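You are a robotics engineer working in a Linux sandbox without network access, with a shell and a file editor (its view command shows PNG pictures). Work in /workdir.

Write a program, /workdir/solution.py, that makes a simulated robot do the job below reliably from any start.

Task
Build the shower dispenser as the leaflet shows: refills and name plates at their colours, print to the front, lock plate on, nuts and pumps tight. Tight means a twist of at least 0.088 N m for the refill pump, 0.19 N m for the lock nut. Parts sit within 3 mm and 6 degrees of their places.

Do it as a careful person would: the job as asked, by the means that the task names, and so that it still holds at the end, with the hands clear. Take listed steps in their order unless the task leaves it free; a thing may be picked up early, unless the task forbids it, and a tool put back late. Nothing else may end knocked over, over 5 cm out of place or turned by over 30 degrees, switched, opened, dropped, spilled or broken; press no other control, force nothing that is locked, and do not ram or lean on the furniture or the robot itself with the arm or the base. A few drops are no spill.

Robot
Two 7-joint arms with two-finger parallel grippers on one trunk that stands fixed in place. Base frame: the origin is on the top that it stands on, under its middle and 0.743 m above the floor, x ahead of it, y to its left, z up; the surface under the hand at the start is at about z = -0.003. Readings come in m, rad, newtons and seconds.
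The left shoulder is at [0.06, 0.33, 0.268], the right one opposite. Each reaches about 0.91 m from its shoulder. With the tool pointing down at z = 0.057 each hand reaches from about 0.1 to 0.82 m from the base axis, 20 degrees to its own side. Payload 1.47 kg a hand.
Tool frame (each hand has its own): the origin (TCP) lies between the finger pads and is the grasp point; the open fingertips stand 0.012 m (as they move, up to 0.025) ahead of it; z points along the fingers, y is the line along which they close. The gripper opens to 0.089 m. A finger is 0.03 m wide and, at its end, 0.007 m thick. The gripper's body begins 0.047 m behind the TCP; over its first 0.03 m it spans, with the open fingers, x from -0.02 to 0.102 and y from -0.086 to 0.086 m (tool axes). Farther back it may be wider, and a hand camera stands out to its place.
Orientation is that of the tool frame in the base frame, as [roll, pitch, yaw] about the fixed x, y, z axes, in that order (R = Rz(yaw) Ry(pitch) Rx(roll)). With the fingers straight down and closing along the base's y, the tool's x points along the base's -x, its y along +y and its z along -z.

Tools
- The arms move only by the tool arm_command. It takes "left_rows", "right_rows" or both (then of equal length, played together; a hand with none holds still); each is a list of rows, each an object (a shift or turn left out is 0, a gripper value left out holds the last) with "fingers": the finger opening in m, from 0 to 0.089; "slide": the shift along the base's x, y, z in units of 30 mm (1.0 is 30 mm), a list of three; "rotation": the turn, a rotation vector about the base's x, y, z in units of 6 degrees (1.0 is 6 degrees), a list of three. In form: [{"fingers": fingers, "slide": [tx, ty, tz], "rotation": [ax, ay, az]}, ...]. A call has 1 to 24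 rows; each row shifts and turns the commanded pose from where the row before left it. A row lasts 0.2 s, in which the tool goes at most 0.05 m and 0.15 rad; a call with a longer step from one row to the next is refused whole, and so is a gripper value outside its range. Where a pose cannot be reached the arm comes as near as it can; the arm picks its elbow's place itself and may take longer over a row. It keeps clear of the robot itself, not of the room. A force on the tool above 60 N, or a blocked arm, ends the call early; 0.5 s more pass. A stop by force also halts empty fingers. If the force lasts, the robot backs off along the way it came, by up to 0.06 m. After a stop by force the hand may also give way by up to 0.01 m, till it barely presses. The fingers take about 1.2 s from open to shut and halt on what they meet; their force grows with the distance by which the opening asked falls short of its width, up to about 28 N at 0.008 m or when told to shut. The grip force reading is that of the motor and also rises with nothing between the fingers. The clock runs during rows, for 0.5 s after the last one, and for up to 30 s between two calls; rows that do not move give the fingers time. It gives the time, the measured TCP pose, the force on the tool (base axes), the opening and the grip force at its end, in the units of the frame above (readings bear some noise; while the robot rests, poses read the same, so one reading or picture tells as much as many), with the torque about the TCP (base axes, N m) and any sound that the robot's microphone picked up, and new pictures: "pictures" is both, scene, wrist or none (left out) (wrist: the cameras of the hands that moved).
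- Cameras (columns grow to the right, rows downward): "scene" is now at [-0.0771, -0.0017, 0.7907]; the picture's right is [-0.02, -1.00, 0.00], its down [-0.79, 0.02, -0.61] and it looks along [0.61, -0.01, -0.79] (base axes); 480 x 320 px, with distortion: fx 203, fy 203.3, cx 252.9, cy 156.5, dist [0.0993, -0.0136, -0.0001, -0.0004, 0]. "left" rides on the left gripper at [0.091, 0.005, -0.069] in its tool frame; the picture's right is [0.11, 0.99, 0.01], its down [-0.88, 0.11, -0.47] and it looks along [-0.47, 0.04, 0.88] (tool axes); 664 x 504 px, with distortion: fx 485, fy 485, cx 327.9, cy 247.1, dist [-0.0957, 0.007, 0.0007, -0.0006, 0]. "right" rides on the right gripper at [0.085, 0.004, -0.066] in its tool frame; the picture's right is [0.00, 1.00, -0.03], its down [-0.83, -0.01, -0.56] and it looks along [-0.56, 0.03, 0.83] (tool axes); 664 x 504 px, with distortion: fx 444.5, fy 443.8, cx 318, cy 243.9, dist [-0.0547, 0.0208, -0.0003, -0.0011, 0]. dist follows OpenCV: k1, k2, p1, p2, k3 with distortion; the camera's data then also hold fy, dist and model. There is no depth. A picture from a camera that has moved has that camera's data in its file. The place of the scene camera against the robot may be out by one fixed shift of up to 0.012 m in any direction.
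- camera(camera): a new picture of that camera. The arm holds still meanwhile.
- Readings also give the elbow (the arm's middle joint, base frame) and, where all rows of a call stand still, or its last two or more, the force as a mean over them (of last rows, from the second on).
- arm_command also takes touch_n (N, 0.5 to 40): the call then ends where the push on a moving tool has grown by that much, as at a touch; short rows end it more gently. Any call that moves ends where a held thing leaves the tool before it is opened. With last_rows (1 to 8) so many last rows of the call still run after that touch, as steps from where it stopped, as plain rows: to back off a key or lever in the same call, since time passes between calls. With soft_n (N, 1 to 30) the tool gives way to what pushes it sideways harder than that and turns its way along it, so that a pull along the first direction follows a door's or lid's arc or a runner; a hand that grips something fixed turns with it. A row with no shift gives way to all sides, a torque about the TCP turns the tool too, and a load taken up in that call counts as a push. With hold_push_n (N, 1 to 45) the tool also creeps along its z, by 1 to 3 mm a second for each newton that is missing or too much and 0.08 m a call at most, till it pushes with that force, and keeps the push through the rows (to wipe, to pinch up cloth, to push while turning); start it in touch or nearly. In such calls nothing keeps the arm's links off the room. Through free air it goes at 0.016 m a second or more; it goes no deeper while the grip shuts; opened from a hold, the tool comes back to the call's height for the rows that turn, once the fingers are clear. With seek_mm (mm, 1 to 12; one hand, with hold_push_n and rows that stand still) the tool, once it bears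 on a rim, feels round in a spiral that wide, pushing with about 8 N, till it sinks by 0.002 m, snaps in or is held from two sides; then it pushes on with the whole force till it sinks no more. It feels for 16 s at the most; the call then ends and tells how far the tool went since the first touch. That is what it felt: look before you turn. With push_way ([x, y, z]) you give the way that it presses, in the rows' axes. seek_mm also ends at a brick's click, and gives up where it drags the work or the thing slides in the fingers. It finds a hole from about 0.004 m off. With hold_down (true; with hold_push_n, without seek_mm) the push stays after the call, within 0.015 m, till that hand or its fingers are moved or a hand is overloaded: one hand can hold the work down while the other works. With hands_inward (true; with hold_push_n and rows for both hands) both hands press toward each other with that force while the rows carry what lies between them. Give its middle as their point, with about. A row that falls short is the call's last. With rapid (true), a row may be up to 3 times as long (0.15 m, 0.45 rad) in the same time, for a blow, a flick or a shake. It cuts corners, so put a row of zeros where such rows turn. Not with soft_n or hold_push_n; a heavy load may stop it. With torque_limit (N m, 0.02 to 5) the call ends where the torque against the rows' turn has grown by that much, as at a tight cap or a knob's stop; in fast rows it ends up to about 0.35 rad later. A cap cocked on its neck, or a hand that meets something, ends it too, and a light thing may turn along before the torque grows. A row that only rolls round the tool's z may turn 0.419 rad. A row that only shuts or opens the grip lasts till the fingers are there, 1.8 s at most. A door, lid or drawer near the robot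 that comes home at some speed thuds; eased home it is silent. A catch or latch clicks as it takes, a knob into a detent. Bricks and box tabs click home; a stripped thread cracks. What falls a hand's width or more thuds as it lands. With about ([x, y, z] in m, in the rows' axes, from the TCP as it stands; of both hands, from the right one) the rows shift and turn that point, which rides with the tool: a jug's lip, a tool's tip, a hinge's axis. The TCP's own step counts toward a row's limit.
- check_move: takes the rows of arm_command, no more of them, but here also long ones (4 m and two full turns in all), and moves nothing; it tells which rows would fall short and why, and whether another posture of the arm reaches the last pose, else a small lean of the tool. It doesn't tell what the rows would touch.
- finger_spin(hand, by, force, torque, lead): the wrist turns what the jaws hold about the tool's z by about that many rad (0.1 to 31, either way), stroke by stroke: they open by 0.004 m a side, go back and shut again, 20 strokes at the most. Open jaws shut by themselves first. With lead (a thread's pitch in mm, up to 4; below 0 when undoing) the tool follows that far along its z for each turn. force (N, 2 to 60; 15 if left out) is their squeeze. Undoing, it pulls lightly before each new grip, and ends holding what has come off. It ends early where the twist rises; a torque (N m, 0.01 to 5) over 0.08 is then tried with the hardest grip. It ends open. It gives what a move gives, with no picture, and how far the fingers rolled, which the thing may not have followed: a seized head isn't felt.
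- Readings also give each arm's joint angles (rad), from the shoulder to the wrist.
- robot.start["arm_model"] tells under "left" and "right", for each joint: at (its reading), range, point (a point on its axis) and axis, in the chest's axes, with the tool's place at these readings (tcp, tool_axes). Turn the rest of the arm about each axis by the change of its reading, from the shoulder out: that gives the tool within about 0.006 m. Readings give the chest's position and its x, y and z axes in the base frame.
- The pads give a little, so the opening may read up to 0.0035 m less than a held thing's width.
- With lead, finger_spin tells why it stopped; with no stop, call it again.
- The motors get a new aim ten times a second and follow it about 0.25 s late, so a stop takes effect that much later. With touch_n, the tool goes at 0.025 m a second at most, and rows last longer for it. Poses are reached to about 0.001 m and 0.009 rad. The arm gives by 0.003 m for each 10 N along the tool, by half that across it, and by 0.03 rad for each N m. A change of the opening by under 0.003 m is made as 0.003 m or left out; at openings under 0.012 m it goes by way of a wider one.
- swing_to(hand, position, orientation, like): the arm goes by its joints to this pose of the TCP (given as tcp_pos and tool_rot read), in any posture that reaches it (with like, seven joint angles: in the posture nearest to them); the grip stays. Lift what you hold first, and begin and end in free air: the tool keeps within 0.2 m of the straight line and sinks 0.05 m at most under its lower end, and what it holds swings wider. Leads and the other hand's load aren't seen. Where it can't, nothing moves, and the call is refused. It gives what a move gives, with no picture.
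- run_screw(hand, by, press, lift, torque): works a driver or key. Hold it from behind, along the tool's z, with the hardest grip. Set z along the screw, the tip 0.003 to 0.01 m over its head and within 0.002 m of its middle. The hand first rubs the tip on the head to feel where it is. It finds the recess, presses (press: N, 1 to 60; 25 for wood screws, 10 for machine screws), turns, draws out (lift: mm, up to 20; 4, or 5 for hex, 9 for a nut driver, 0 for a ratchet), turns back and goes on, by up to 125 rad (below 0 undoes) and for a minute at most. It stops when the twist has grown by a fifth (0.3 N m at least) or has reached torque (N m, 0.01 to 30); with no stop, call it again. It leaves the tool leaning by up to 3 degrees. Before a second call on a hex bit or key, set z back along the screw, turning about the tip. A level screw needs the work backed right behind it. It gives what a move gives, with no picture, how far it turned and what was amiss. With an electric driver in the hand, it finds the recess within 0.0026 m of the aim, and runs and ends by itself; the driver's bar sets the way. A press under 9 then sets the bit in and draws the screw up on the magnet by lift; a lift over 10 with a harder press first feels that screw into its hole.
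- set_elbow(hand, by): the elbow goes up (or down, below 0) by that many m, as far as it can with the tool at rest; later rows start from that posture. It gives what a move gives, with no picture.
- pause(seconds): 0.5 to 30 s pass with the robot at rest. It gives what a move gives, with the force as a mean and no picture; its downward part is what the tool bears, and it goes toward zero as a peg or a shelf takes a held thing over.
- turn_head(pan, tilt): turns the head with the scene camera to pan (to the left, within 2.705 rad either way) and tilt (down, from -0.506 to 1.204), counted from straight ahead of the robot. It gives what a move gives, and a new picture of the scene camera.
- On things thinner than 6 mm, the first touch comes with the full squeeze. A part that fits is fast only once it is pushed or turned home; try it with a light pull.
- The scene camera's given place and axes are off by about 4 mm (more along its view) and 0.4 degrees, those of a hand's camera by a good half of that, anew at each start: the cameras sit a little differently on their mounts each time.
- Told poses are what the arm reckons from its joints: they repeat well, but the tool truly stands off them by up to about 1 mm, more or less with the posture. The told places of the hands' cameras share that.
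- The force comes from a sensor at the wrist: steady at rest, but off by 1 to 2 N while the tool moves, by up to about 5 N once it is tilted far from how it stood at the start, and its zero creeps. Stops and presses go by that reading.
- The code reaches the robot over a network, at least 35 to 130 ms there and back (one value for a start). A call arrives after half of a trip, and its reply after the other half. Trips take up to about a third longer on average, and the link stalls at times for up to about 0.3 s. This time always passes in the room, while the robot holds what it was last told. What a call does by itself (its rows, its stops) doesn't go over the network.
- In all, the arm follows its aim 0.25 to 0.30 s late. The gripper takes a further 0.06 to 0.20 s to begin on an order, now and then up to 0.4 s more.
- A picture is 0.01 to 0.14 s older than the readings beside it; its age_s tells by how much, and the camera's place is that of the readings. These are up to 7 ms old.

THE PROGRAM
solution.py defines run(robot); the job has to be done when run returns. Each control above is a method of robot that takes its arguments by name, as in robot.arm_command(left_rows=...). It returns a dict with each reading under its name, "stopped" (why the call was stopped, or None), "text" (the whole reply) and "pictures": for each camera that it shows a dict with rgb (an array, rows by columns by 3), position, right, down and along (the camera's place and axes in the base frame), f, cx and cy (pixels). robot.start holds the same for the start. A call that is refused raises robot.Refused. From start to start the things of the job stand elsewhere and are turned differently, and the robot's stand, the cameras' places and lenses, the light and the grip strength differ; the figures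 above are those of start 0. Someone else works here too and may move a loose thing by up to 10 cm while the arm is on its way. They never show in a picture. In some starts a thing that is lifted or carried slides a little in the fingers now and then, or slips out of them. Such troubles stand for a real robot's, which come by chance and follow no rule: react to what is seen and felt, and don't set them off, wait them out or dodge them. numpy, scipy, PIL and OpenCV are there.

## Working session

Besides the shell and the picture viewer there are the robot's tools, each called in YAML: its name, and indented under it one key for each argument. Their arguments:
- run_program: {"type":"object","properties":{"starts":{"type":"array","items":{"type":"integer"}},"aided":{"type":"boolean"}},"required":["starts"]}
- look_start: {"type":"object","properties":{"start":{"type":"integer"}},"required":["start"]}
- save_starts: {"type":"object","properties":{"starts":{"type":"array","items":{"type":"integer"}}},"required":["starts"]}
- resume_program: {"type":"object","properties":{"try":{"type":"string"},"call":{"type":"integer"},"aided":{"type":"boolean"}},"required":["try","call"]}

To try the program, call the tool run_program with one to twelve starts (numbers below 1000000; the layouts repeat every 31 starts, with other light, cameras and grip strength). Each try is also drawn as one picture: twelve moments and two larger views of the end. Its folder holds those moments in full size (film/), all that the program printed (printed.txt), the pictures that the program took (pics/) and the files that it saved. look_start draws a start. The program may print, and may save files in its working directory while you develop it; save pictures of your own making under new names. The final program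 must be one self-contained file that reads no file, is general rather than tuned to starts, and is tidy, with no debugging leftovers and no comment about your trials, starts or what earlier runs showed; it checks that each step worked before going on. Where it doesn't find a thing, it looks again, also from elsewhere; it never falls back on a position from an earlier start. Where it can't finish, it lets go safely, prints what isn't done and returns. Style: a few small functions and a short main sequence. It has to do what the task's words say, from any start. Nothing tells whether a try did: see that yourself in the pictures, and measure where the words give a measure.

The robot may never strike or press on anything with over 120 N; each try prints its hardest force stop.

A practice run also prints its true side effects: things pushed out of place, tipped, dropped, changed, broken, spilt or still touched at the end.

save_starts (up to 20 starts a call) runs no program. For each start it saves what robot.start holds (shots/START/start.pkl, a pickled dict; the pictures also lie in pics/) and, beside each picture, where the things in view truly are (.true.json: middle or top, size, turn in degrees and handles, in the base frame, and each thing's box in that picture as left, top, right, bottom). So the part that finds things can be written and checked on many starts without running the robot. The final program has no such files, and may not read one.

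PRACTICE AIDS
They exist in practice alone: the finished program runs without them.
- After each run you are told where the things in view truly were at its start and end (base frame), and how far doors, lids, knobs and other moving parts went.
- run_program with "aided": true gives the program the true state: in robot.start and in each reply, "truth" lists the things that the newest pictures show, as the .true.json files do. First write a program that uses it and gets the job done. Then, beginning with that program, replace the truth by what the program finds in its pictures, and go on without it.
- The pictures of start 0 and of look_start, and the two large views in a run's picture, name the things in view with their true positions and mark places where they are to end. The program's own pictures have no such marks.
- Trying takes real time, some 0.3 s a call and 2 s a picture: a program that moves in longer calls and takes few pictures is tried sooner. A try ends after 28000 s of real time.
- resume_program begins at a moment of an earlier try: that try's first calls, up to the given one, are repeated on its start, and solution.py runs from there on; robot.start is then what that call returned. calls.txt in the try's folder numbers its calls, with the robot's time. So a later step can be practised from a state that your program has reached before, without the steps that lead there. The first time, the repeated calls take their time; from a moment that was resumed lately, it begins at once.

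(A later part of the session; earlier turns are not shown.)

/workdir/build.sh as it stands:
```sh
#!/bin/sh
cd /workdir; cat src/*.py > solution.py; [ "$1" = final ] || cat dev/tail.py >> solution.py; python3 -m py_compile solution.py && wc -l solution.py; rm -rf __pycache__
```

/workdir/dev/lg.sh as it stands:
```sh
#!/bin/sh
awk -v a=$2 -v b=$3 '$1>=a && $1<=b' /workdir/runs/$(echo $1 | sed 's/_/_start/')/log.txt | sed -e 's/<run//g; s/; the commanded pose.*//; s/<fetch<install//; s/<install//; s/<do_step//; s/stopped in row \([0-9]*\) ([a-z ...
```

```bash
cd /workdir && dev/lg.sh 024_41 780 812 190 | grep -v "TEXT\|picture" | head -50; echo; dev/lg.sh 024_49 705 790 190 | grep -v "TEXT\|picture\|detect" | head -80
```

```text
780 1517 swing<fly<travel r [479.7 -369.7 339.6] y-90.1 F [-0.3, -0.8, 0.6] T 0.01 w88.8 [-0.1 -0.2 0. 1.9 0. 1.4 1.5] 
783 1520 swing<fly<park r [289.9 -369.7 380.3] y-45.7 F [-0.2, -0.5, 0.8] T 0.01 w88.8 [-0.2 -0.8 0. 2.3 0. 1.7 0.6] 
784 1522 swing<fly<travel l [480.3 369.5 339.8] y89.9 F [-0.1, 0.4, 1.5] T -0.01 w52.5 [-0.1 -0.2 0. 1.9 0. 1.4 1.5] 
785 1523 grip<look<look_over l [480.3 369.6 340.1] y89.9 F [-0.2, 0.3, 1.5] T 0.0 w88.8 
788 1527 swing<fly<travel l [610.4 240.1 340. ] y0.1 F [-0.5, 0.4, 1.6] T -0.01 w88.8 [0.1 0.3 0. 1.4 -0. 1.5 0.2] 
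791 1530 swing<fly<travel l [479.9 109.7 339.7] y-89.9 F [-0.1, 0.3, 1.6] T 0.0 w88.8 [0.4 -0. 0.1 1.7 0. 1.4 -1.1] 
793 1532 FIT survey stand 0.84 [529.2 8. -2.9] [54.5 0. ] d [-0.9 -0.4 -0. ] [0. 0. -0.1]
793 1532 FIT detect<survey pump 0.76 [603.6 249.1 57.5] [116.6 0. ] d [-0.4 -0.9 1.2] [0. 0. 0.5]
793 1532 FIT detect<survey pump 0.45 [539.6 -55.9 55.9] [-23.6 0. ] d [1.6 6.1 -0.5] [0. 0. -0.4]
793 1532 SURVEY ['pump', 'pump'] dt5
793 1532 ## Once more, as the left arm fell short.
793 1532 PLAN ('left', 'pump', array([-90., 0.]), [(array([12. , 46.4]), '0.6'), (array([12. , 46.4]), '-2.0')]) dt0.2
794 1538 swing<fly<travel l [487.3 190.6 219.7] y-153.5 F [-0.3, -0.1, 1.7] T 0.0 w88.8 [0.3 -0.1 0. 2.1 -0. 1.1 -2.4] 
797 1544 swing<fly<travel l [719.6 307.7 219.6] y26.5 F [-0.3, 0.1, 1.6] T -0.01 w88.8 [0. 0.7 -0. 1. 0. 1.4 0.5] 
799 1545 FIT inspect pump 0.78 [603.3 249.2 57.7] [115.7 0. ] d [-0.3 0.1 0.2] [0. 0. 5.9]
799 1545 PLAN ('left', 'pump', array([-90., 0.]), [(array([12. , 46.4]), '0.6'), (array([12. , 46.4]), '-2.0')]) dt0.1
800 1547 swing<fly<travel l [603.1 249.1 219.9] y25.7 F [0.3, -0.2, 1.7] T -0.01 w88.8 [0.1 0.3 0. 1.7 -0. 1.1 0.6] 
801 1549 grip<pick l [602.9 249.5 219.7] y25.5 F [-0.3, 0.1, 1.5] T 0.0 w46.4 
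802 1553 move<descend<pick l [602.8 249.4 134.5] y25.5 F [-0.4, 0.2, 1.8] T -0.01 w46.4 
804 1554 FIT pick pump 0.81 [603.3 248.9 57.8] [116.8 0. ] d [-0. -0.3 0.1] [0. 0. 1.1]
805 1556 move<pick l [602.6 249.2 111. ] y26.7 F [-0.3, 0.0, 1.7] T 0.0 w46.4 
806 1557 grip<pick l [602.7 249.2 111.3] y26.7 F [-0.3, 0.1, 1.8] T 0.0 w22.7 
807 1559 move<fly<travel l [602.7 248.6 301.3] y26.7 F [-0.2, 0.0, 0.9] T -0.02 w22.7 
808 1563 swing<fly<travel l [496.1 -38.7 301.9] y-156.9 F [-0.2, 0.2, 1.3] T -0.01 w22.7 [0.6 0.3 0.1 1.4 -0. 1.4 -2. ] 
810 1564 FIT see_load<take_aim<insert pump 0.76 [496.5 -38.4 248.4] [-67.3 0.1] d [0.4 0.1 -0. ] [0. -0. -0.5]
810 1564 FIT see_load<take_aim<insert pump 0.76 [496.5 -38.4 248.7] [-67.2 0.6] d [0.4 0.1 0.3] [0.2 -0.5 -0.4]
810 1564 FIT take_aim<insert stand 0.87 [529.6 8.7 -2.9] [54.6 0. ] d [0.5 0.7 0. ] [0. 0. 0.1]
810 1564 FIT take_aim<insert orange refill 0.00 [496.1 -38.2 10.8] [54.6 0. ] d [-0.2 -0.5 0. ] [0. 0. 0.]
811 1567 move<descend<insert l [496.5 -38.1 274.8] y-156.3 F [-0.4, 0.1, 2.1] T 0.0 w22.7 STOP3 touch
811 1567 SETBACK move<descend<insert STOP3 touch
811 1567 ## Once more, as STOP3 touch
812 1568 move<fly<travel l [496.1 -37.8 301.1] y-156.3 F [-0.1, 0.0, 1.3] T -0.01 w22.7 

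705 1124 grip<screw<fasten r [672.8 -124.8 138.3] y-148.3 F [-1.1, 0.8, -0.4] T 0.07 w24.8 
706 1126 grip<wind_up<screw r [672.8 -124.8 138.3] y-148.3 F [-0.4, 0.5, -0.4] T 0.02 w28.8 
707 1128 grip<screw<fasten r [672.8 -124.9 138.3] y-148.3 F [-0.8, 0.9, -0.3] T 0.05 w24.8 
708 1129 grip<wind_up<screw r [672.8 -124.9 138.2] y-148.3 F [-0.4, 0.5, -0.5] T 0.02 w28.8 
709 1130 grip<screw<fasten r [672.8 -124.8 138.3] y-148.3 F [0.3, 0.7, -0.5] T 0.0 w24.8 
710 1131 grip<wind_up<screw r [672.8 -124.9 138.2] y-148.3 F [-0.4, 0.5, -0.3] T 0.02 w28.8 
711 1132 grip<screw<fasten r [672.8 -124.8 138.3] y-148.3 F [-0.6, 0.5, 0.0] T -0.03 w24.8 
711 1132 SETBACK screw<fasten the brass nut does not get tight
711 1132 FREED
712 1134 move<fly<travel r [673. -125.6 218.6] y-148.3 F [-0.5, 0.5, -0.7] T 0.01 w0.0 STOP3 the held thing left the tool
712 1134 SETBACK move<fly<travel STOP3 the held thing left the tool
712 1134 ## Once more, as STOP3 the held thing left the tool
712 1134 PLAN ('right', 'brass nut', array([90. , 8.6]), [(array([12. , 48.6]), '0.7'), (array([12. , 48.6]), '2.6')]) dt2.2
713 1137 move<fly<park r [672.7 -125.4 219.7] y-148.2 F [-0.5, 0.5, -0.4] T 0.01 w0.0 
714 1140 swing<fly<park r [289.7 -369.8 380.3] y-45.8 F [-0.4, 0.4, -0.4] T 0.01 w0.0 [-0.2 -0.8 0. 2.3 0. 1.7 0.6] 
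715 1142 swing<fly<travel l [502.8 313. 219.9] y90.1 F [0.2, -0.1, 0.2] T 0.03 w88.8 [0. -0.1 0. 2.2 0. 1.1 1.6] 
718 1147 swing<fly<travel l [503.4 52.1 220.3] y-89.9 F [0.0, 0.1, -0.2] T 0.01 w88.8 [0.5 0.2 0. 1.8 -0. 1.1 -1. ] 
720 1148 FIT inspect brass nut 0.68 [502.7 182.5 2.4] [-6.8 0. ] d [-0.1 0.1 -0.2] [0. 0. -0.]
720 1148 PLAN ('right', 'brass nut', array([112.5, 8.6]), [(array([12. , 48.6]), '0.9'), (array([12. , 48.6]), '2.6')]) dt2.2
721 1153 swing<fly<park l [289.8 370.4 379.6] y45.8 F [0.1, 0.0, -0.5] T 0.02 w88.8 [-0.2 -0.8 0. 2.3 0. 1.7 0.6] 
722 1156 swing<fly<travel r [482.5 159.5 220.5] y105.6 F [-0.7, 0.6, -0.2] T 0.02 w0.0 [0.9 0.8 -0. 0.9 -0.1 1.5 -0.9] 
723 1158 move<fly<travel r [491. 172.8 219.6] y105.6 F [-0.7, 0.3, -0.5] T 0.02 w0.0 
724 1160 grip<pick r [491.4 173. 220.1] y105.6 F [-0.6, 0.4, -0.5] T 0.03 w48.0 
725 1167 move<descend<pick r [501.5 185.4 50.6] y105.6 F [-0.7, 0.5, -0.4] T 0.03 w48.0 
727 1168 FIT pick brass nut 0.74 [502.3 183. 2.3] [-6.8 0. ] d [-0.3 0.5 -0.1] [0. 0. 0.]
728 1170 move<pick r [501.5 186.3 30.7] y105.6 F [-0.6, 0.7, -0.3] T 0.03 w48.0 
729 1172 grip<pick r [501.5 186.2 30.8] y105.6 F [-0.6, 0.1, -0.2] T 0.03 w24.8 
730 1174 move<fly<travel r [490. 172.1 223. ] y105.7 F [-0.6, 0.6, -1.0] T 0.02 w24.8 
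731 1176 swing<fly<travel r [669.4 -124.8 224. ] y168.2 F [-0.6, 0.5, -1.1] T 0.01 w24.8 [0.1 0.5 0.3 1.4 -0.3 1.1 -2.5] 
733 1177 FIT see_load<take_aim<insert brass nut 0.63 [673. -125. 195.4] [55.6 0.2] d [-0.1 0.1 -0. ] [0. 0. -0.]
733 1177 FIT see_load<take_aim<insert brass nut 0.66 [674.1 -125.2 194.5] [55.6 0.3] d [1. -0.2 7.2] [-0.1 -0.3 -0. ]
733 1177 FIT take_aim<insert stand 0.70 [583.9 -106.3 -0.3] [168.2 0. ] d [1.2 -0. 0. ] [0. 0. -0.1]
734 1181 move<descend<insert r [671.2 -124.8 165.9] y168.2 F [-0.6, 0.5, -0.7] T 0.01 w24.8 
736 1182 FIT see_load<take_aim<insert brass nut 0.65 [674.7 -125.3 137.8] [55.6 0.1] d [0.3 0. 0. ] [0. 0. -0.]
736 1182 FIT see_load<take_aim<insert brass nut 0.66 [674.2 -125.1 138.1] [55.6 0.4] d [-0.1 0.1 0.4] [0.1 0.3 -0. ]
736 1182 FIT take_aim<insert stand 0.74 [584.2 -106.2 -0.3] [168.2 0. ] d [0.4 0.1 0. ] [0. 0. -0.]
737 1184 insert r [671.7 -124.3 151.6] y168.2 F [-0.4, 0.6, 0.5] T 0.0 w24.4 STOP6 touch
738 1186 insert r [671.6 -124.3 151.6] y168.1 F [0.6, 0.1, 3.7] T 0.01 w24.4 
740 1187 FIT see_load<insert brass nut 0.89 [674.9 -125. 123.1] [55.6 0.1] d [-0.3 -0.1 -0. ] [0. 0. -0.]
740 1187 FIT see_load<insert brass nut 0.90 [676. -125.2 122.2] [55.6 0.4] d [0.9 -0.3 -0.9] [-0.1 -0.3 -0. ]
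741 1192 insert r [670.9 -125.2 151.4] y168.2 F [-1.7, -1.1, 1.3] T 0.02 w24.4 STOP2 sank
741 1192 SETBACK insert the brass nut does not go into its seat
741 1192 ## Once more, as the brass nut does not go into its seat.
742 1193 move<fly<travel r [670.8 -124.4 223. ] y168.2 F [-0.5, 0.5, -0.9] T 0.01 w24.4 
743 1194 swing<fly<travel r [671.3 -124.3 223.4] y168.3 F [-0.7, 0.4, -0.7] T 0.01 w24.4 [0.1 0.5 0.3 1.4 -0.3 1.1 -2.4] 
744 1195 move<fly<travel r [671.1 -124.3 223.5] y168.3 F [-0.7, 0.5, -0.7] T 0.01 w24.4 
746 1196 FIT see_load<take_aim<insert brass nut 0.65 [674.7 -125.1 195. ] [55.8 0.1] d [0.3 -0. 0.1] [-0. -0. 0.]
746 1196 FIT see_load<take_aim<insert brass nut 0.66 [675.5 -125.3 194.5] [55.8 0.7] d [1.1 -0.2 7.6] [-0.1 -0.6 0. ]
746 1196 FIT take_aim<insert stand 0.67 [583.3 -106.9 -0.3] [168. 0.] d [-1. -0.7 0. ] [0. 0. -0.2]
747 1199 move<descend<insert r [669.7 -125.1 166.4] y168.3 F [-0.6, 0.4, -0.7] T 0.0 w24.4 
749 1200 FIT see_load<take_aim<insert brass nut 0.70 [673.4 -126.1 137.7] [55.8 0.1] d [0.1 -0.2 0. ] [-0. -0. -0.]
749 1200 FIT see_load<take_aim<insert brass nut 0.71 [674.5 -126.3 137.1] [55.8 0.8] d [1.2 -0.4 7.3] [-0.2 -0.7 0. ]
749 1200 FIT take_aim<insert stand 0.71 [583.5 -107.1 -0.3] [167.9 0. ] d [0.3 -0.2 0. ] [0. 0. -0.1]
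750 1203 insert r [671.1 -125.3 151.3] y167.8 F [-0.2, 0.6, 0.5] T 0.01 w24.4 STOP6 touch
751 1204 insert r [671. -125.3 151.2] y167.7 F [0.2, 0.1, 3.7] T 0.0 w24.4 
753 1205 FIT see_load<insert brass nut 0.86 [675. -126. 122.8] [55.2 0.4] d [0.1 0.2 0. ] [0. 0. 0.]
753 1205 FIT see_load<insert brass nut 0.87 [675.6 -126.2 122.2] [55.2 0.4] d [0.8 0.1 -0.5] [0. 0. 0.]
754 1210 insert r [670. -126.8 151.2] y167.8 F [-2.6, -1.5, 1.4] T -0.01 w24.4 STOP2 sank
754 1210 SETBACK insert the brass nut does not go into its seat
754 1210 ## Once more, as the brass nut does not go into its seat.
755 1211 move<fly<travel r [670.8 -124.8 223.3] y167.8 F [-0.6, 0.3, -0.7] T 0.0 w24.4 
756 1212 swing<fly<travel r [670.1 -126. 223.6] y167.9 F [-0.7, 0.6, -0.9] T 0.01 w24.4 [0.1 0.5 0.3 1.4 -0.3 1.1 -2.4] 
757 1213 move<fly<travel r [670. -125.8 224. ] y167.9 F [-0.6, 0.5, -1.0] T 0.01 w24.4 
759 1214 FIT see_load<take_aim<insert brass nut 0.67 [673.7 -126.7 195.5] [55.3 0.2] d [-0.1 -0.1 -0. ] [0. 0. -0.]
759 1214 FIT see_load<take_aim<insert brass nut 0.67 [675. -127. 194.5] [55.3 0.6] d [1.2 -0.3 7.1] [-0.1 -0.4 0. ]
759 1214 FIT take_aim<insert stand 0.65 [582.6 -108.1 -0.3] [167.4 0. ] d [-0.9 -1. 0. ] [0. 0. -0.5]
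760 1218 move<descend<insert r [668.6 -127.2 166.2] y167.4 F [-0.7, 0.4, -0.7] T 0.01 w24.4 
762 1219 FIT see_load<take_aim<insert brass nut 0.69 [672.8 -128.3 137.6] [54.9 0.2] d [0.5 -0.1 0.1] [-0. -0. -0.]
762 1219 FIT see_load<take_aim<insert brass nut 0.70 [673.6 -128.5 137.1] [54.9 0.6] d [1.3 -0.3 7.5] [-0.1 -0.5 0. ]
762 1219 FIT take_aim<insert stand 0.74 [582.6 -107.9 -0.3] [167.3 0. ] d [-0. 0.2 0. ] [0. 0. -0.1]
763 1221 insert r [669. -127.1 153.1] y167.4 F [-0.3, -0.1, 0.4] T 0.02 w24.4 STOP6 touch
764 1222 insert r [668.8 -126.6 153. ] y167.4 F [-2.4, 0.2, 4.9] T 0.01 w24.4 
766 1224 FIT see_load<insert brass nut 0.81 [672.8 -127.5 124.6] [54.9 0.3] d [-0.4 0.2 -0.1] [0. 0. 0.]
766 1224 FIT see_load<insert brass nut 0.86 [671.8 -127.3 125.2] [54.9 0.3] d [-1.5 0.4 0.6] [0.1 0.6 0. ]
767 1232 insert r [670.4 -128.5 150.6] y167.2 F [1.1, 1.1, -0.4] T 0.02 w24.4 STOP2 sank
767 1232 SETBACK insert the brass nut does not go into its seat
768 1234 move<fly<travel r [669.5 -128.8 223.5] y167.2 F [-0.7, 0.4, -0.8] T 0.01 w24.4 
769 1236 swing<fly<travel r [480. 160.3 223.8] y105.7 F [-0.6, 0.7, -1.1] T 0.03 w24.4 [0.9 0.8 -0. 0.9 -0.1 1.5 -0.9] 
770 1237 move<fly<travel r [489.9 172.1 223.7] y105.8 F [-0.4, 0.8, -0.6] T 0.03 w24.4 
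772 1238 FIT see_load<set_down<free_hands brass nut 0.69 [491. 168. 194.8] [-6.7 0.1] d [0.1 -0.6 0.1] [-0.1 -0. -0. ]
```

```bash
cd /workdir && grep "CAL " runs/024_start49/log.txt; grep -n "DONE\|DEFER" runs/024_start49/log.txt | tr '\n' ' '; dev/lg.sh 024_49 652 680 190 | grep -v "picture" | head -60
```

```text
37 57 CAL left [ 581.7 -107.1   -1.6] [168.3   0. ] 0.9473 [-2.3  2.6  2. ] [-0.1 -0.1  0.1] dt5
67 107 CAL right [ 582.1 -106.1   -1.6] [168.4   0. ] 0.9474 [-2.5  2.9  2. ] [-0.3  0.4 -0. ] dt4
99:111 208 DONE orange refill 125:137 254 DONE purple refill 152:164 302 DONE teal refill 183:194 359 DONE orange name plate 215:225 417 DONE purple name plate 224:234 431 DEFER teal name plate 231:241 440 DEFER teal name plate 284:293 545 DONE teal name plate 395:410 756 DONE lock plate 652 1074 tighten<screw<fasten r [672.1 -124.7 137.3] y-92.9 F [-0.4, 0.3, -0.4] T -0.01 w24.8 
653 1075 tighten<screw<fasten r [672.2 -124.7 137.3] y-94.4 F [0.1, 0.4, -0.5] T 0.04 w24.4 
654 1076 tighten<screw<fasten r [672.2 -124.7 137.3] y-95.9 F [-0.6, 0.1, -0.4] T 0.11 w24.4 
655 1077 tighten<screw<fasten r [672.2 -124.7 137.3] y-97.2 F [-0.5, 0.2, -0.3] T 0.14 w24.4 
656 1077 tighten<screw<fasten r [672.2 -124.7 137.3] y-98.7 F [-0.2, 0.2, -0.4] T 0.21 w24.4 
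657 1078 tighten<screw<fasten r [672.4 -124.7 137.5] y-100.1 F [-0.1, 0.1, -0.4] T 0.25 w24.4 
658 1079 tighten<screw<fasten r [672.5 -124.6 137.5] y-101.6 F [0.0, 0.2, -0.5] T 0.29 w24.4 
659 1080 tighten<screw<fasten r [672.4 -124.9 137.5] y-102.8 F [1.4, 1.8, -0.6] T 0.27 w24.8 
660 1081 tighten<screw<fasten r [672.4 -125.2 137.5] y-104.5 F [-0.9, 0.2, -0.6] T 0.24 w24.8 
661 1082 tighten<screw<fasten r [672.4 -125.3 137.7] y-106.3 F [-0.1, 0.3, -0.6] T 0.24 w24.8 
662 1082 tighten<screw<fasten r [672.5 -125.1 137.7] y-107.5 F [-0.8, 0.4, -0.7] T 0.23 w24.8 
663 1083 tighten<screw<fasten r [672.5 -125.1 137.7] y-109.0 F [-0.6, 0.0, -0.3] T 0.21 w24.8 
664 1084 tighten<screw<fasten r [672.5 -125. 137.7] y-110.4 F [-0.3, 0.3, -0.6] T 0.2 w25.2 
665 1085 tighten<screw<fasten r [672.6 -124.8 137.7] y-112.3 F [-0.2, 0.3, -0.3] T 0.18 w25.2 
666 1086 tighten<screw<fasten r [672.6 -124.8 137.7] y-113.6 F [-1.0, 0.2, 0.1] T 0.15 w25.2 
667 1087 tighten<screw<fasten r [672.6 -124.8 137.7] y-115.3 F [-0.5, 0.2, -0.4] T 0.13 w25.2 
668 1087 tighten<screw<fasten r [672.6 -124.9 137.7] y-116.7 F [-1.1, 0.2, -0.3] T 0.12 w25.2 
669 1088 tighten<screw<fasten r [672.5 -125.1 137.7] y-118.2 F [-0.6, 0.3, -0.6] T 0.11 w24.8 
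670 1089 tighten<screw<fasten r [672.6 -124.9 137.7] y-119.9 F [-0.9, 0.5, -0.4] T 0.08 w24.8 
671 1090 tighten<screw<fasten r [672.6 -124.9 137.7] y-121.5 F [-0.7, 0.3, -0.7] T 0.06 w24.8 
672 1091 tighten<screw<fasten r [672.7 -124.8 137.7] y-123.0 F [-0.3, 0.5, -0.5] T 0.05 w24.8 
673 1092 tighten<screw<fasten r [672.7 -124.8 137.7] y-124.5 F [0.0, 0.4, -0.6] T 0.01 w24.4 
674 1092 tighten<screw<fasten r [672.7 -124.8 137.7] y-126.1 F [-0.5, 0.2, -0.2] T 0.09 w24.4 
675 1093 tighten<screw<fasten r [672.7 -124.8 137.7] y-127.4 F [-0.8, 0.2, -0.2] T 0.13 w24.4 
676 1094 tighten<screw<fasten r [672.8 -124.8 137.7] y-128.7 F [-0.3, 0.1, -0.4] T 0.18 w24.4 
677 1095 tighten<screw<fasten r [672.8 -124.8 137.7] y-130.1 F [-0.5, 0.2, -0.2] T 0.22 w24.4 
678 1096 tighten<screw<fasten r [672.8 -124.8 137.7] y-131.4 F [-0.5, 0.0, -0.2] T 0.25 w24.4 
679 1096 tighten<screw<fasten r [672.7 -124.7 137.5] y-133.1 F [-0.6, 0.3, -0.3] T 0.29 w24.8 
680 1097 tighten<screw<fasten r [672.7 -124.8 137.5] y-134.5 F [-0.2, 0.3, -0.6] T 0.27 w24.8 
```

```bash
cd /workdir && grep -n "SETBACK" runs/024_start41/log.txt | head -3; dev/lg.sh 024_41 755 772 220 | grep -v "picture" | head -40; dev/lg.sh 024_52 255 271 190 | grep -v "TEXT\|picture"
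```

```text
254:268 496 SETBACK insert<run<run the purple name plate does not go into its seat
772:771 1500 SETBACK move<wind_up<screw the left arm fell short
807:811 1567 SETBACK move<descend<insert stopped in row 3 (left hand): the force on the tool changed by as much as was asked; the commanded pose now lies on the row's line, as far along as the tool got
755 1459 insert<fasten l [497.4 -38.3 192.9] y178.9 F [-0.4, 0.5, 4.0] T -0.01 w22.4 
757 1460 FIT see_load<insert<fasten pump 0.74 [497.3 -38.3 137.5] [-66.6 0.1] d [-0.1 0. 0. ] [0. 0. 0.2]
757 1460 FIT see_load<insert<fasten pump 0.77 [497.2 -38.3 137.4] [-66.7 0.4] d [-0.2 0. -0.1] [0. 0.4 0.1]
758 1472 insert<fasten l [494.7 -38.8 186.3] y178.0 F [-0.3, -0.4, 2.0] T 0.0 w22.4 STOP2 sank
758 1472 TEXT ['the left tool went since the first touch: [-0.0026, -0.0003, -0.0065]']
759 1473 grip<let_go<insert l [494.6 -38.8 186.3] y178.0 F [-0.2, 0.3, 1.4] T 0.0 w46.4 
760 1474 grip<wind_up<screw l [494.6 -38.8 186.3] y178.0 F [-0.3, 0.4, 1.4] T -0.01 w52.5 
761 1475 move<wind_up<screw l [496.5 -38.1 178.5] y178.0 F [-0.3, 0.4, 1.4] T 0.0 w52.5 
762 1478 roll<wind_up<screw l [496.9 -38.2 178.4] y37.5 F [-0.3, 0.4, 1.2] T 0.0 w52.5 
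763 1480 grip<screw<fasten l [496.4 -37.8 178.6] y37.4 F [-0.5, 0.8, 1.5] T 0.0 w22.4 
764 1485 roll<screw<fasten l [492.7 -38.5 176. ] y170.8 F [-6.5, 1.0, 1.4] T 0.01 w22.4 
765 1487 grip<wind_up<screw l [492.6 -38.5 176. ] y170.6 F [-0.3, 0.3, 1.4] T 0.0 w52.5 
766 1488 move<wind_up<screw l [500.6 -37. 180.4] y171.3 F [-0.4, 0.4, 1.3] T -0.01 w52.5 
767 1490 roll<wind_up<screw l [500.9 -37.5 180.6] y-8.6 F [-0.3, 0.5, 1.3] T -0.01 w52.5 
768 1492 grip<screw<fasten l [499.8 -39.8 180.9] y-9.0 F [-0.3, -2.7, 1.3] T 0.01 w22.7 
769 1497 roll<screw<fasten l [492.7 -39.7 180.3] y170.8 F [-15.6, 2.2, 5.2] T 0.0 w22.7 
770 1499 grip<wind_up<screw l [490.7 -38.7 179.5] y170.9 F [-0.2, 0.3, 1.5] T -0.01 w52.5 
771 1500 move<wind_up<screw l [504.8 -35.6 178.9] y171.3 F [-0.3, 0.3, 1.0] T -0.01 w52.5 
771 1500 SETBACK move<wind_up<screw the left arm fell short
771 1500 FREED
772 1501 move<fly<park l [505. -35.5 225.2] y171.3 F [-0.2, 0.4, 1.0] T -0.01 w52.5 
255 509 move<fly<travel r [538.7 -193.2 220.5] y8.6 F [-0.2, -0.2, -0.4] T 0.0 w88.9 
257 510 FIT inspect teal name plate 0.87 [409.9 -212. -3.2] [99.1 0. ] d [0.4 0.3 0.8] [0. 0. 0.6]
257 510 PLAN ('left', 'teal name plate', array([-90., 0.]), [(array([11.9, 65.8]), '-2.0'), (array([1.8, 46.2]), '0.8')]) dt0.4
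258 512 swing<fly<park r [289.6 -369.9 380.3] y-45.7 F [-0.2, 0.1, -0.5] T -0.01 w88.9 [-0.2 -0.8 -0. 2.3 0. 1.7 0.6] 
259 516 swing<fly<travel l [409.5 -212.7 220. ] y-171.0 F [-0.8, 0.1, 0.1] T 0.0 w66.1 [0.9 0.7 0.1 1.1 -0.1 1.3 -2. ] 
260 523 move<descend<pick l [410.5 -211.7 61.2] y-170.9 F [-0.7, 0.0, 0.3] T 0.0 w66.1 
262 524 FIT pick teal name plate 0.82 [409.9 -211.9 -3.1] [-80.7 0. ] d [-0. 0.1 0. ] [0. 0. 0.1]
263 526 move<pick l [409.8 -211.9 37.1] y-170.9 F [-0.7, 0.1, 0.0] T 0.0 w66.1 
264 528 grip<pick l [409.8 -211.9 37.3] y-170.9 F [-0.7, 0.0, 0.3] T 0.0 w42.0 
265 530 move<fly<travel l [409.2 -211.7 234.1] y-170.9 F [-0.6, -0.7, -0.4] T 0.0 w42.0 
266 534 swing<fly<travel l [594.1 48.5 235.2] y15.8 F [-1.0, -0.1, 0.3] T 0.0 w42.0 [0.5 0.5 -0. 1.4 0. 1.3 0.7] 
268 535 FIT see_load<take_aim<insert teal name plate 0.84 [594.5 48.2 195.2] [105.8 0.1] d [0.4 -0.3 -0. ] [0. -0.1 0.1]
268 535 FIT see_load<take_aim<insert teal name plate 0.86 [594.6 48.2 195.1] [105.8 0.2] d [0.5 -0.3 -0. ] [0.1 -0.3 0.1]
268 535 FIT take_aim<insert stand 0.83 [560. -19.3 -7. ] [105.6 0. ] d [0.7 -0.8 0. ] [0. 0. -0.2]
269 543 move<descend<insert l [594.5 47.6 69.8] y15.7 F [-0.6, -0.3, 0.1] T 0.01 w42.0 
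271 544 FIT see_load<take_aim<insert teal name plate 0.83 [595. 47.1 29.8] [106.1 0.1] d [0.2 -0.1 0. ] [0. -0.1 0.3]
271 544 FIT see_load<take_aim<insert teal name plate 0.85 [595.6 47.2 30.2] [105.8 0.8] d [0.9 0. 0.4] [0.2 -0.9 0. ]
271 544 FIT take_aim<insert stand 0.75 [560.1 -19.5 -7. ] [105.6 0. ] d [0.2 -0.2 0. ] [0. 0. 0.]
```

```bash
cd /workdir && dev/lg.sh 024_41 680 755 200 | grep -v "picture\|grip<\|see_load" | head -70; sed -n 762,768p runs/024_start41/calls.txt | cut -c1-300
```

```text
680 1315 FIT take_aim<insert<fasten stand 0.87 [530. 8.7 -2.9] [54.6 0. ] d [0.6 -0.2 0. ] [0. 0. -0.2]
680 1315 FIT take_aim<insert<fasten orange refill 0.85 [495.9 -38.8 10.8] [54.6 0. ] d [-0.7 -0.9 0. ] [0. 0. 0.]
681 1320 move<descend<insert l [496.2 -38.9 202.7] y-175.7 F [-0.4, 0.5, 1.1] T -0.01 w22.4 
683 1322 FIT take_aim<insert<fasten stand 0.84 [529.8 8.2 -2.9] [54.6 0. ] d [-0.2 -0.5 0. ] [0. 0. -0.]
683 1322 FIT take_aim<insert<fasten orange refill 0.65 [496. -38.4 10.8] [54.6 0. ] d [0.3 0.8 0. ] [0. 0. 0.]
684 1324 insert<fasten l [496.5 -38.3 193.3] y-175.7 F [-0.1, 0.1, 1.9] T 0.0 w22.4 STOP5 touch
685 1325 insert<fasten l [496.6 -38.3 193.3] y-175.7 F [-0.8, 0.8, 4.1] T 0.0 w22.4 
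688 1330 insert<fasten l [495.3 -39. 186.4] y-175.9 F [-0.3, -0.3, 2.4] T 0.0 w22.4 STOP2 sank
688 1330 TEXT ['the left tool went since the first touch: [-0.0012, -0.0007, -0.007]']
691 1334 move<wind_up<screw l [495.8 -38.5 178.2] y-175.9 F [-0.3, 0.4, 1.3] T 0.0 w52.5 
692 1336 roll<wind_up<screw l [495.9 -38.3 178. ] y43.9 F [-0.3, 0.5, 1.3] T -0.01 w52.5 
694 1343 roll<screw<fasten l [494.2 -39. 176.2] y170.5 F [-3.5, 0.2, 1.5] T 0.0 w22.7 
696 1347 roll<wind_up<screw l [496.1 -38.2 178.2] y-9.6 F [-0.2, 0.4, 1.5] T 0.0 w52.0 
698 1353 roll<screw<fasten l [494.8 -39.1 176.5] y170.4 F [-2.8, -1.2, 1.6] T 0.01 w22.7 
700 1357 roll<wind_up<screw l [496.1 -38.6 178.5] y-9.8 F [-0.3, 0.4, 1.5] T 0.0 w52.5 
702 1363 roll<screw<fasten l [494.6 -39. 176.8] y171.2 F [-4.1, -0.5, 1.5] T 0.08 w22.7 
704 1366 roll<wind_up<screw l [496.4 -38.1 178.7] y-8.5 F [-0.2, 0.3, 1.5] T -0.01 w52.5 
706 1369 roll<screw<fasten l [496.5 -39.7 178.5] y-16.0 F [0.9, -1.0, 1.6] T -0.05 w22.7 STOP3 torque
707 1371 tighten<screw<fasten l [496.4 -39.7 178.5] y-17.3 F [2.0, -1.0, 1.5] T 0.07 w22.7 
708 1371 tighten<screw<fasten l [496.4 -39.7 178.5] y-18.7 F [2.0, -1.0, 1.5] T 0.06 w22.7 
709 1372 tighten<screw<fasten l [496.4 -39.8 178.5] y-20.4 F [0.3, -0.1, 1.8] T 0.08 w22.7 
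710 1373 tighten<screw<fasten l [496.4 -39.8 178.4] y-21.8 F [0.0, 0.3, 1.6] T 0.08 w22.7 
711 1374 tighten<screw<fasten l [496.4 -39.9 178.4] y-23.3 F [-0.1, 0.3, 1.7] T 0.07 w22.7 
712 1375 tighten<screw<fasten l [496.4 -39.9 178.4] y-24.3 F [-0.3, 0.1, 1.6] T 0.27 w22.7 
716 1378 FIT check_seat<fasten pump 0.80 [495.1 -39.2 124.9] [60.7 0. ] d [-0.9 -0.8 0.5] [0. 0. 4.]
718 1381 move<wind_up<unscrew l [494.5 -39.1 179.1] y-24.9 F [-0.3, 0.5, 1.6] T 0.0 w52.0 
719 1382 roll<wind_up<unscrew l [494.6 -38.9 179. ] y-52.9 F [-0.1, 0.5, 1.5] T -0.01 w52.0 
721 1387 roll<unscrew<fasten l [495. -39.8 180.6] y109.0 F [1.7, -2.4, 4.5] T -0.02 w22.7 
723 1391 roll<wind_up<unscrew l [494.4 -39.3 178.8] y-71.1 F [-0.5, 0.3, 1.5] T 0.0 w51.2 
725 1397 roll<unscrew<fasten l [495.1 -39.7 180.3] y109.2 F [2.5, -2.9, 2.8] T -0.02 w22.7 
727 1401 roll<wind_up<unscrew l [494.7 -39. 179. ] y-70.5 F [-0.2, 0.2, 1.7] T 0.0 w52.0 
729 1406 roll<unscrew<fasten l [495.1 -39.7 180.7] y108.8 F [1.6, -2.2, 4.7] T -0.01 w22.7 
731 1411 roll<wind_up<unscrew l [494.8 -39.1 178.7] y-71.2 F [-0.3, 0.3, 1.4] T -0.01 w52.0 
733 1416 roll<unscrew<fasten l [494.9 -39.1 179.6] y108.9 F [-0.3, 0.7, 4.1] T -0.01 w22.4 
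735 1420 roll<wind_up<unscrew l [495.2 -38.8 178.5] y-71.1 F [-0.4, 0.3, 1.4] T -0.01 w52.0 
737 1426 roll<unscrew<fasten l [494.6 -39.6 178.8] y108.4 F [0.1, -0.2, 1.4] T 0.0 w22.4 
739 1430 roll<wind_up<unscrew l [494.4 -39.3 178.6] y-71.6 F [-0.4, 0.1, 1.4] T -0.02 w52.0 
741 1435 roll<unscrew<fasten l [495. -39.2 178.6] y108.9 F [-0.1, 0.2, 1.2] T 0.0 w22.4 
743 1437 move<wind_up<unscrew l [494.6 -39.3 186.3] y108.9 F [-0.4, 0.3, 1.2] T -0.01 w52.0 
744 1440 roll<wind_up<unscrew l [494.6 -38.9 185.8] y-71.1 F [-0.3, 0.4, 1.4] T -0.01 w52.0 
746 1443 move<unscrew<fasten l [494.2 -39.1 205.5] y-71.0 F [-0.3, 0.2, 1.0] T -0.02 w22.4 
747 1444 move<fly<travel l [493.9 -38.4 302.2] y-71.0 F [-0.3, 0.2, 0.8] T 0.0 w22.4 
748 1447 swing<fly<travel l [496.6 -37.7 301.2] y179.8 F [-0.4, 0.4, 1.2] T 0.0 w22.4 [0.5 0.3 0.2 1.4 -0.1 1.4 -2.4] 
750 1448 FIT take_aim<insert<fasten stand 0.90 [529.6 8.6 -2.9] [54.6 0. ] d [-0.2 0.3 0. ] [0. 0. -0.]
750 1448 FIT take_aim<insert<fasten orange refill 0.89 [495.6 -38.6 10.8] [54.6 0. ] d [-0.2 -0.5 0. ] [0. 0. 0.]
751 1454 move<descend<insert l [495.9 -38.7 202.1] y179.4 F [-0.1, 0.5, 1.4] T 0.0 w22.4 
753 1455 FIT take_aim<insert<fasten stand 0.87 [530.1 8.4 -2.9] [54.6 0. ] d [0.5 -0.2 0. ] [0. 0. 0.]
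753 1455 FIT take_aim<insert<fasten orange refill 0.67 [496.8 -38. 10.8] [54.6 0. ] d [0.7 0.8 0. ] [0. 0. 0.]
754 1457 insert<fasten l [497.3 -38.3 192.9] y178.9 F [-0.3, 0.6, 2.1] T -0.01 w22.4 STOP5 touch
755 1459 insert<fasten l [497.4 -38.3 192.9] y178.9 F [-0.4, 0.5, 4.0] T -0.01 w22.4 
762 1477.8 s arm_command
763 1480.2 s arm_command
764 1484.9 s arm_command
765 1486.7 s arm_command
766 1487.6 s arm_command
767 1489.8 s arm_command
768 1491.7 s arm_command
```

```bash
cd /workdir && for d in runs/0*; do [ -f $d/log.txt ] && awk -v d=$d '/PLAN/{p=$4" "$5" "$6" "$7} /left the tool/ && !/##/ && !/SETBACK/ {print substr(d,6), p, $1, $2, $3, $4,$5,$6,$7,$8}' $d/log.txt; done | sed 's/array.*\[//' | cut -c1-150; ls runs | wc -l; ls runs/024_start49
```

```text
024_start42 ('left', 'orange name plate', 249 449 swing<fly<travel r [489.9 -82.7 237. ]
024_start49 ('left', 'lock plate', 518.8 263.9 120.5] y-155.2
024_start49 ('left', 'lock plate', 580.9 134.1 238.9] y8.7
024_start49 ('right', 'brass nut',  673. -125.6 218.6]
024_start58 ('left', 'lock plate', 529.4 361.9 161. ]
55
calls.txt
film
film.png
fits.pkl
log.txt
pics
printed.txt
solution.py
states.pkl
views.pkl
```

```bash
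cd /workdir && grep -l "left the tool" runs/*/printed.txt runs/*/log.txt | tr '\n' ' '; echo; grep -h -m2 "left the tool\|left the fingers" runs/0[01]*/printed.txt runs/02[0-3]*/printed.txt | cut -c1-200; echo; dev/lg.sh 024_42 236 252 200 | grep -v picture; ls runs
```

```text
runs/013_start0/printed.txt runs/024_start42/printed.txt runs/024_start49/printed.txt runs/024_start58/printed.txt runs/024_start42/log.txt runs/024_start49/log.txt runs/024_start58/log.txt 
 left [0.5282 0.1297 0.2406] yaw 120.5 err [ 0.  -0.4  0.6] F [-0.2, 0.0, 0.3] T [-0.02, -0.02, 0.01] w 0.0 7.8 t 306.4 stopped in row 2 (left hand): the held thing left the tool; the commanded pose i
109 Once more, as the orange refill has left the fingers.
112 Looking again, as the orange refill has left the fingers.

238 426 swing<fly<travel r [407.8 -236.4 220. ] y-174.7 F [-0.2, -0.3, -0.6] T 0.01 w88.7 [0.8 -0.4 -0.5 2.4 -0.2 1.1 -2.8] 
240 427 FIT inspect orange name plate 0.92 [537.4 -225.6 2.8] [-84.7 0. ] d [-0.1 0. 0.3] [0. 0. 0.2]
240 427 PLAN None dt0.3
240 427 PLAN ('right', 'orange name plate', array([-90., 0.]), [(array([12. , 69.7]), '3.0'), (array([12. , 69.7]), '-1.7')]) dt0.8
240 427 PLAN ('left', 'orange name plate', array([-90. , 5.7]), [(array([12. , 69.7]), '-0.1'), (array([2.2, 50.1]), '1.7')]) dt0.4
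241 431 swing<fly<travel r [538.3 -225.7 219.9] y-174.5 F [-0.5, -0.5, -0.9] T 0.01 w88.7 [0.3 0.1 -0.1 2. 0. 1.1 -3. ] 
242 432 grip<pick r [536.9 -225.9 220.1] y-174.6 F [-0.1, -0.3, -0.6] T 0.02 w70.0 
243 438 move<descend<pick r [537.6 -224.9 70.5] y-174.6 F [0.0, -0.6, -0.6] T 0.01 w69.5 
245 440 FIT pick orange name plate 0.87 [536.7 -225.7 2.8] [-84.4 0. ] d [-0.8 -0. -0. ] [0. 0. 0.3]
246 442 move<pick r [536.8 -225.5 45.2] y-174.6 F [0.0, -0.3, -0.5] T 0.0 w69.5 
247 444 grip<pick r [536.6 -225.6 45.6] y-174.6 F [0.1, -0.4, -0.4] T 0.01 w46.0 
248 446 move<fly<travel r [536.4 -225.9 237.6] y-174.5 F [-0.1, -0.1, -0.5] T 0.0 w46.0 
249 449 swing<fly<travel r [489.9 -82.7 237. ] y82.5 F [-0.8, 0.7, -0.4] T 0.01 w8.5 [0.4 0.1 0.1 1.9 -0. 1.1 -0.9] stopped (right hand): the held thing left the tool
249 449 TEXT ['heard: thud']
249 449 SETBACK swing<fly<travel stopped (right hand): the held thing left the tool
250 450 move<fly<travel r [491.6 -85.5 238.2] y82.3 F [-0.2, -0.6, -0.6] T 0.0 w0.0 
251 453 swing<fly<travel r [536.6 -225.7 237.9] y-174.5 F [-0.3, 0.0, -0.7] T 0.01 w0.0 [0.2 0.1 0. 1.9 0. 1.1 -3. ] 
252 454 move<fly<travel r [536.5 -225.6 237.9] y-174.6 F [-0.3, -0.3, -0.8] T 0.01 w0.0 
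002_start1
004_start0
005_start0
006_start0
007_start0
007_start31
008_start0
009_start0
010_start0
011_start0
012_start0
013_start0
014_start0
015_start0
016_start0
017_start0
018_start1
018_start2
019_start11
019_start13
019_start17
019_start18
019_start20
019_start21
019_start26
019_start27
019_start3
019_start4
019_start6
019_start9
020_start32
020_start36
020_start38
021_start32
022_start33
022_start35
022_start37
022_start39
022_start40
022_start41
022_start43
022_start45
023_start40
024_start34
024_start37
024_start41
024_start42
024_start43
024_start45
024_start49
024_start52
024_start54
024_start55
024_start57
024_start58
```

```bash
cd /workdir && ./build.sh && diff runs/024_start49/solution.py solution.py; dev/lg.sh 024_49 420 651 200 | grep -v "picture\|tighten<" | awk 'NR<=75' | cut -c1-140 | tail -52; dev/lg.sh 024_49 690 700 200 | cut -c1-140
```

```text
1185 solution.py
431 802 FIT take_aim<insert stand 0.73 [582.4 -105.7 -0.3] [168.2 0. ] d [0.9 1.4 0. ] [0. 0. -0.2]
432 806 move<descend<insert r [671.4 -124.3 168.6] y-11.6 F [-0.5, 0.5, -0.6] T 0.0 w24.4 
434 807 FIT see_load<take_aim<insert brass nut 0.68 [672.5 -124.6 138.6] [-56.6 0.1] d [-0.1 -0.1 0. ] [0. 0. -0.]
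434 807 FIT see_load<take_aim<insert brass nut 0.68 [673.4 -124.7 139.4] [-56.6 0.4] d [0.8 -0.3 0.8] [-0.1 -0.5 -0. ]
434 807 FIT take_aim<insert stand 0.81 [582.7 -106.3 -0.3] [168.3 0. ] d [0.3 -0.6 0. ] [0. 0. 0.]
435 810 insert r [672.1 -124.9 147.3] y-11.6 F [-0.7, 0.3, -0.1] T 0.0 w24.4 STOP7 touch
436 811 grip<let_go<insert r [672.1 -124.9 147.2] y-11.6 F [-0.3, 0.5, -0.2] T 0.01 w48.4 
437 812 grip<wind_up<screw r [672.1 -124.9 147.2] y-11.6 F [-0.5, 0.5, -0.5] T 0.0 w29.5 
438 813 move<wind_up<screw r [672.1 -125.1 137.5] y-11.6 F [-0.5, 0.5, -0.3] T 0.0 w29.5 
439 815 roll<wind_up<screw r [672.8 -125.1 137. ] y145.8 F [-0.5, 0.4, -0.3] T 0.0 w29.5 
440 816 grip<screw<fasten r [672.6 -125.4 138.2] y145.7 F [-0.3, 0.4, -0.2] T 0.0 w24.4 
441 824 roll<screw<fasten r [672.4 -125.1 137.4] y-119.7 F [-0.7, 0.3, -0.1] T 0.02 w24.4 
442 824 roll<screw<fasten r [672.4 -125.2 137.4] y-130.5 F [-0.2, 0.7, -0.1] T 0.01 w24.4 
443 825 grip<wind_up<screw r [672.4 -125.2 137.3] y-130.5 F [-0.4, 0.4, -0.2] T 0.01 w29.5 
444 829 roll<wind_up<screw r [672.6 -125.3 137.7] y162.0 F [0.0, 0.2, -0.3] T -0.01 w29.5 
445 830 grip<screw<fasten r [672.8 -125.5 137.7] y161.9 F [-0.3, 0.6, -0.1] T -0.01 w24.8 
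446 838 roll<screw<fasten r [672.3 -125.1 136.9] y-108.2 F [0.1, 0.4, -0.2] T 0.01 w24.4 
447 839 roll<screw<fasten r [672.4 -125.1 136.9] y-130.8 F [0.0, 0.4, -0.3] T -0.01 w24.4 
448 840 grip<wind_up<screw r [672.5 -124.9 138.1] y-130.8 F [-0.3, 0.4, -0.2] T 0.0 w29.5 
449 843 roll<wind_up<screw r [672.4 -125. 138.1] y161.5 F [-0.3, 0.3, -0.3] T 0.0 w29.5 
450 845 grip<screw<fasten r [672.3 -125.1 137.9] y161.5 F [-0.1, 0.2, -0.3] T 0.01 w24.8 
451 852 roll<screw<fasten r [672.4 -125.3 136.9] y-108.2 F [0.0, 0.6, -0.2] T 0.01 w24.8 
452 853 roll<screw<fasten r [672.4 -125.3 136.9] y-130.8 F [-0.1, 0.5, -0.3] T 0.0 w24.8 
453 855 grip<wind_up<screw r [672.8 -125.1 137.6] y-130.8 F [-0.1, 0.4, -0.4] T 0.0 w28.8 
454 858 roll<wind_up<screw r [673.1 -125.6 137.6] y161.7 F [-0.4, 0.2, -0.5] T 0.01 w28.8 
455 860 grip<screw<fasten r [672.9 -125.4 137.8] y161.7 F [-0.3, 0.5, -0.4] T 0.01 w24.8 
456 868 roll<screw<fasten r [672.3 -125.3 136.8] y-108.2 F [-0.2, 0.6, -0.1] T 0.01 w24.8 
457 869 roll<screw<fasten r [672.3 -125.3 136.7] y-130.7 F [-0.3, 0.4, -0.1] T 0.0 w24.8 
458 870 grip<wind_up<screw r [672.9 -124.9 137.9] y-130.7 F [-0.4, 0.5, -0.3] T 0.0 w28.8 
459 874 roll<wind_up<screw r [672.6 -124.7 137.8] y161.6 F [-0.3, 0.3, -0.5] T 0.01 w28.8 
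460 875 grip<screw<fasten r [672.5 -125.1 137.9] y161.6 F [-0.3, 0.2, -0.3] T 0.0 w24.4 
461 884 roll<screw<fasten r [672.3 -125. 137.3] y-107.9 F [-0.2, 0.7, 0.0] T 0.01 w24.4 
462 884 roll<screw<fasten r [672.3 -125.1 137.3] y-130.4 F [-0.3, 0.2, -0.2] T 0.0 w24.4 
463 886 grip<wind_up<screw r [672.5 -125. 137.6] y-130.4 F [-0.4, 0.3, -0.3] T 0.01 w29.5 
464 889 roll<wind_up<screw r [673.1 -124.8 138.1] y162.4 F [-0.4, 0.2, -0.3] T 0.0 w29.5 
465 890 grip<screw<fasten r [673. -125.3 137.9] y162.4 F [0.2, 0.6, -0.3] T 0.03 w24.8 
466 896 roll<screw<fasten r [672.4 -124.6 136.9] y-108.3 F [-0.2, 0.5, -0.2] T 0.0 w24.4 
467 897 roll<screw<fasten r [672.5 -124.7 136.9] y-130.8 F [0.0, 0.2, -0.2] T 0.03 w24.4 
468 898 grip<wind_up<screw r [672.9 -124.8 138. ] y-130.8 F [-0.2, 0.2, -0.2] T 0.01 w29.5 
469 901 roll<wind_up<screw r [672.5 -125.9 137.7] y161.6 F [-0.5, 0.6, -0.8] T 0.01 w29.5 
470 902 grip<screw<fasten r [672.2 -125.1 137.2] y161.6 F [-2.9, 0.5, -0.3] T 0.02 w24.8 
471 908 roll<screw<fasten r [672.3 -124.9 136.4] y-108.1 F [-0.1, 0.4, -0.2] T 0.0 w24.8 
472 909 roll<screw<fasten r [672.3 -124.9 136.3] y-130.4 F [-0.5, 0.3, -0.1] T 0.0 w24.8 
473 911 grip<wind_up<screw r [672.8 -124.8 138. ] y-130.4 F [-0.1, 0.3, -0.3] T 0.0 w28.8 
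474 914 roll<wind_up<screw r [673. -125.2 138.3] y162.5 F [-0.1, 0.5, 0.3] T 0.01 w28.8 
475 916 grip<screw<fasten r [672.7 -125. 138. ] y162.0 F [-0.4, 0.1, -0.3] T 0.01 w25.2 
476 923 roll<screw<fasten r [672.4 -125.2 137.1] y-107.8 F [-0.1, 0.7, -0.2] T 0.0 w24.8 
477 924 roll<screw<fasten r [672.4 -125.2 137.3] y-130.4 F [-0.4, 0.3, -0.4] T -0.02 w24.8 
478 926 grip<wind_up<screw r [672.6 -124.8 137.7] y-130.4 F [-0.3, 0.4, -0.2] T 0.01 w28.8 
479 929 roll<wind_up<screw r [673.2 -124.7 138.3] y161.9 F [-0.2, 0.5, -0.2] T 0.01 w28.8 
480 930 grip<screw<fasten r [672.5 -125. 138. ] y161.9 F [-0.7, 0.0, -0.1] T 0.03 w24.4 
481 931 roll<screw<fasten r [672.6 -125.1 137.9] y155.7 F [0.1, 0.7, -0.2] T -0.13 w24.4 STOP3 torque
690 1107 grip<wind_up<screw r [672.8 -124.8 138.4] y-148.2 F [-0.7, 0.5, -0.5] T 0.02 w29.3 
691 1107 roll<wind_up<screw r [672.8 -124.8 138.4] y-148.2 F [-0.6, 0.4, -0.4] T 0.02 w29.3 
692 1109 grip<screw<fasten r [672.8 -124.8 138.5] y-148.2 F [-0.5, 0.3, 0.0] T -0.02 w24.8 
693 1110 grip<wind_up<screw r [672.8 -124.9 138.4] y-148.2 F [-0.7, 0.4, -0.5] T 0.02 w29.3 
694 1111 grip<screw<fasten r [672.8 -124.8 138.4] y-148.2 F [0.0, 0.5, -0.4] T -0.02 w24.8 
695 1112 grip<wind_up<screw r [672.8 -124.9 138.4] y-148.2 F [-0.4, 0.5, -0.4] T 0.02 w29.3 
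696 1114 grip<screw<fasten r [672.8 -124.8 138.4] y-148.2 F [-0.4, 0.4, -0.2] T -0.02 w24.8 
697 1115 grip<wind_up<screw r [672.8 -124.9 138.3] y-148.2 F [-0.5, 0.4, -0.4] T 0.02 w28.8 
698 1116 grip<screw<fasten r [672.8 -124.9 138.4] y-148.2 F [-1.0, 0.8, -0.4] T 0.05 w24.8 
699 1118 grip<wind_up<screw r [672.8 -124.9 138.3] y-148.2 F [-0.4, 0.5, -0.4] T 0.02 w28.8 
700 1119 grip<screw<fasten r [672.8 -124.8 138.3] y-148.2 F [-0.2, 0.8, -0.4] T 0.01 w24.8 
```

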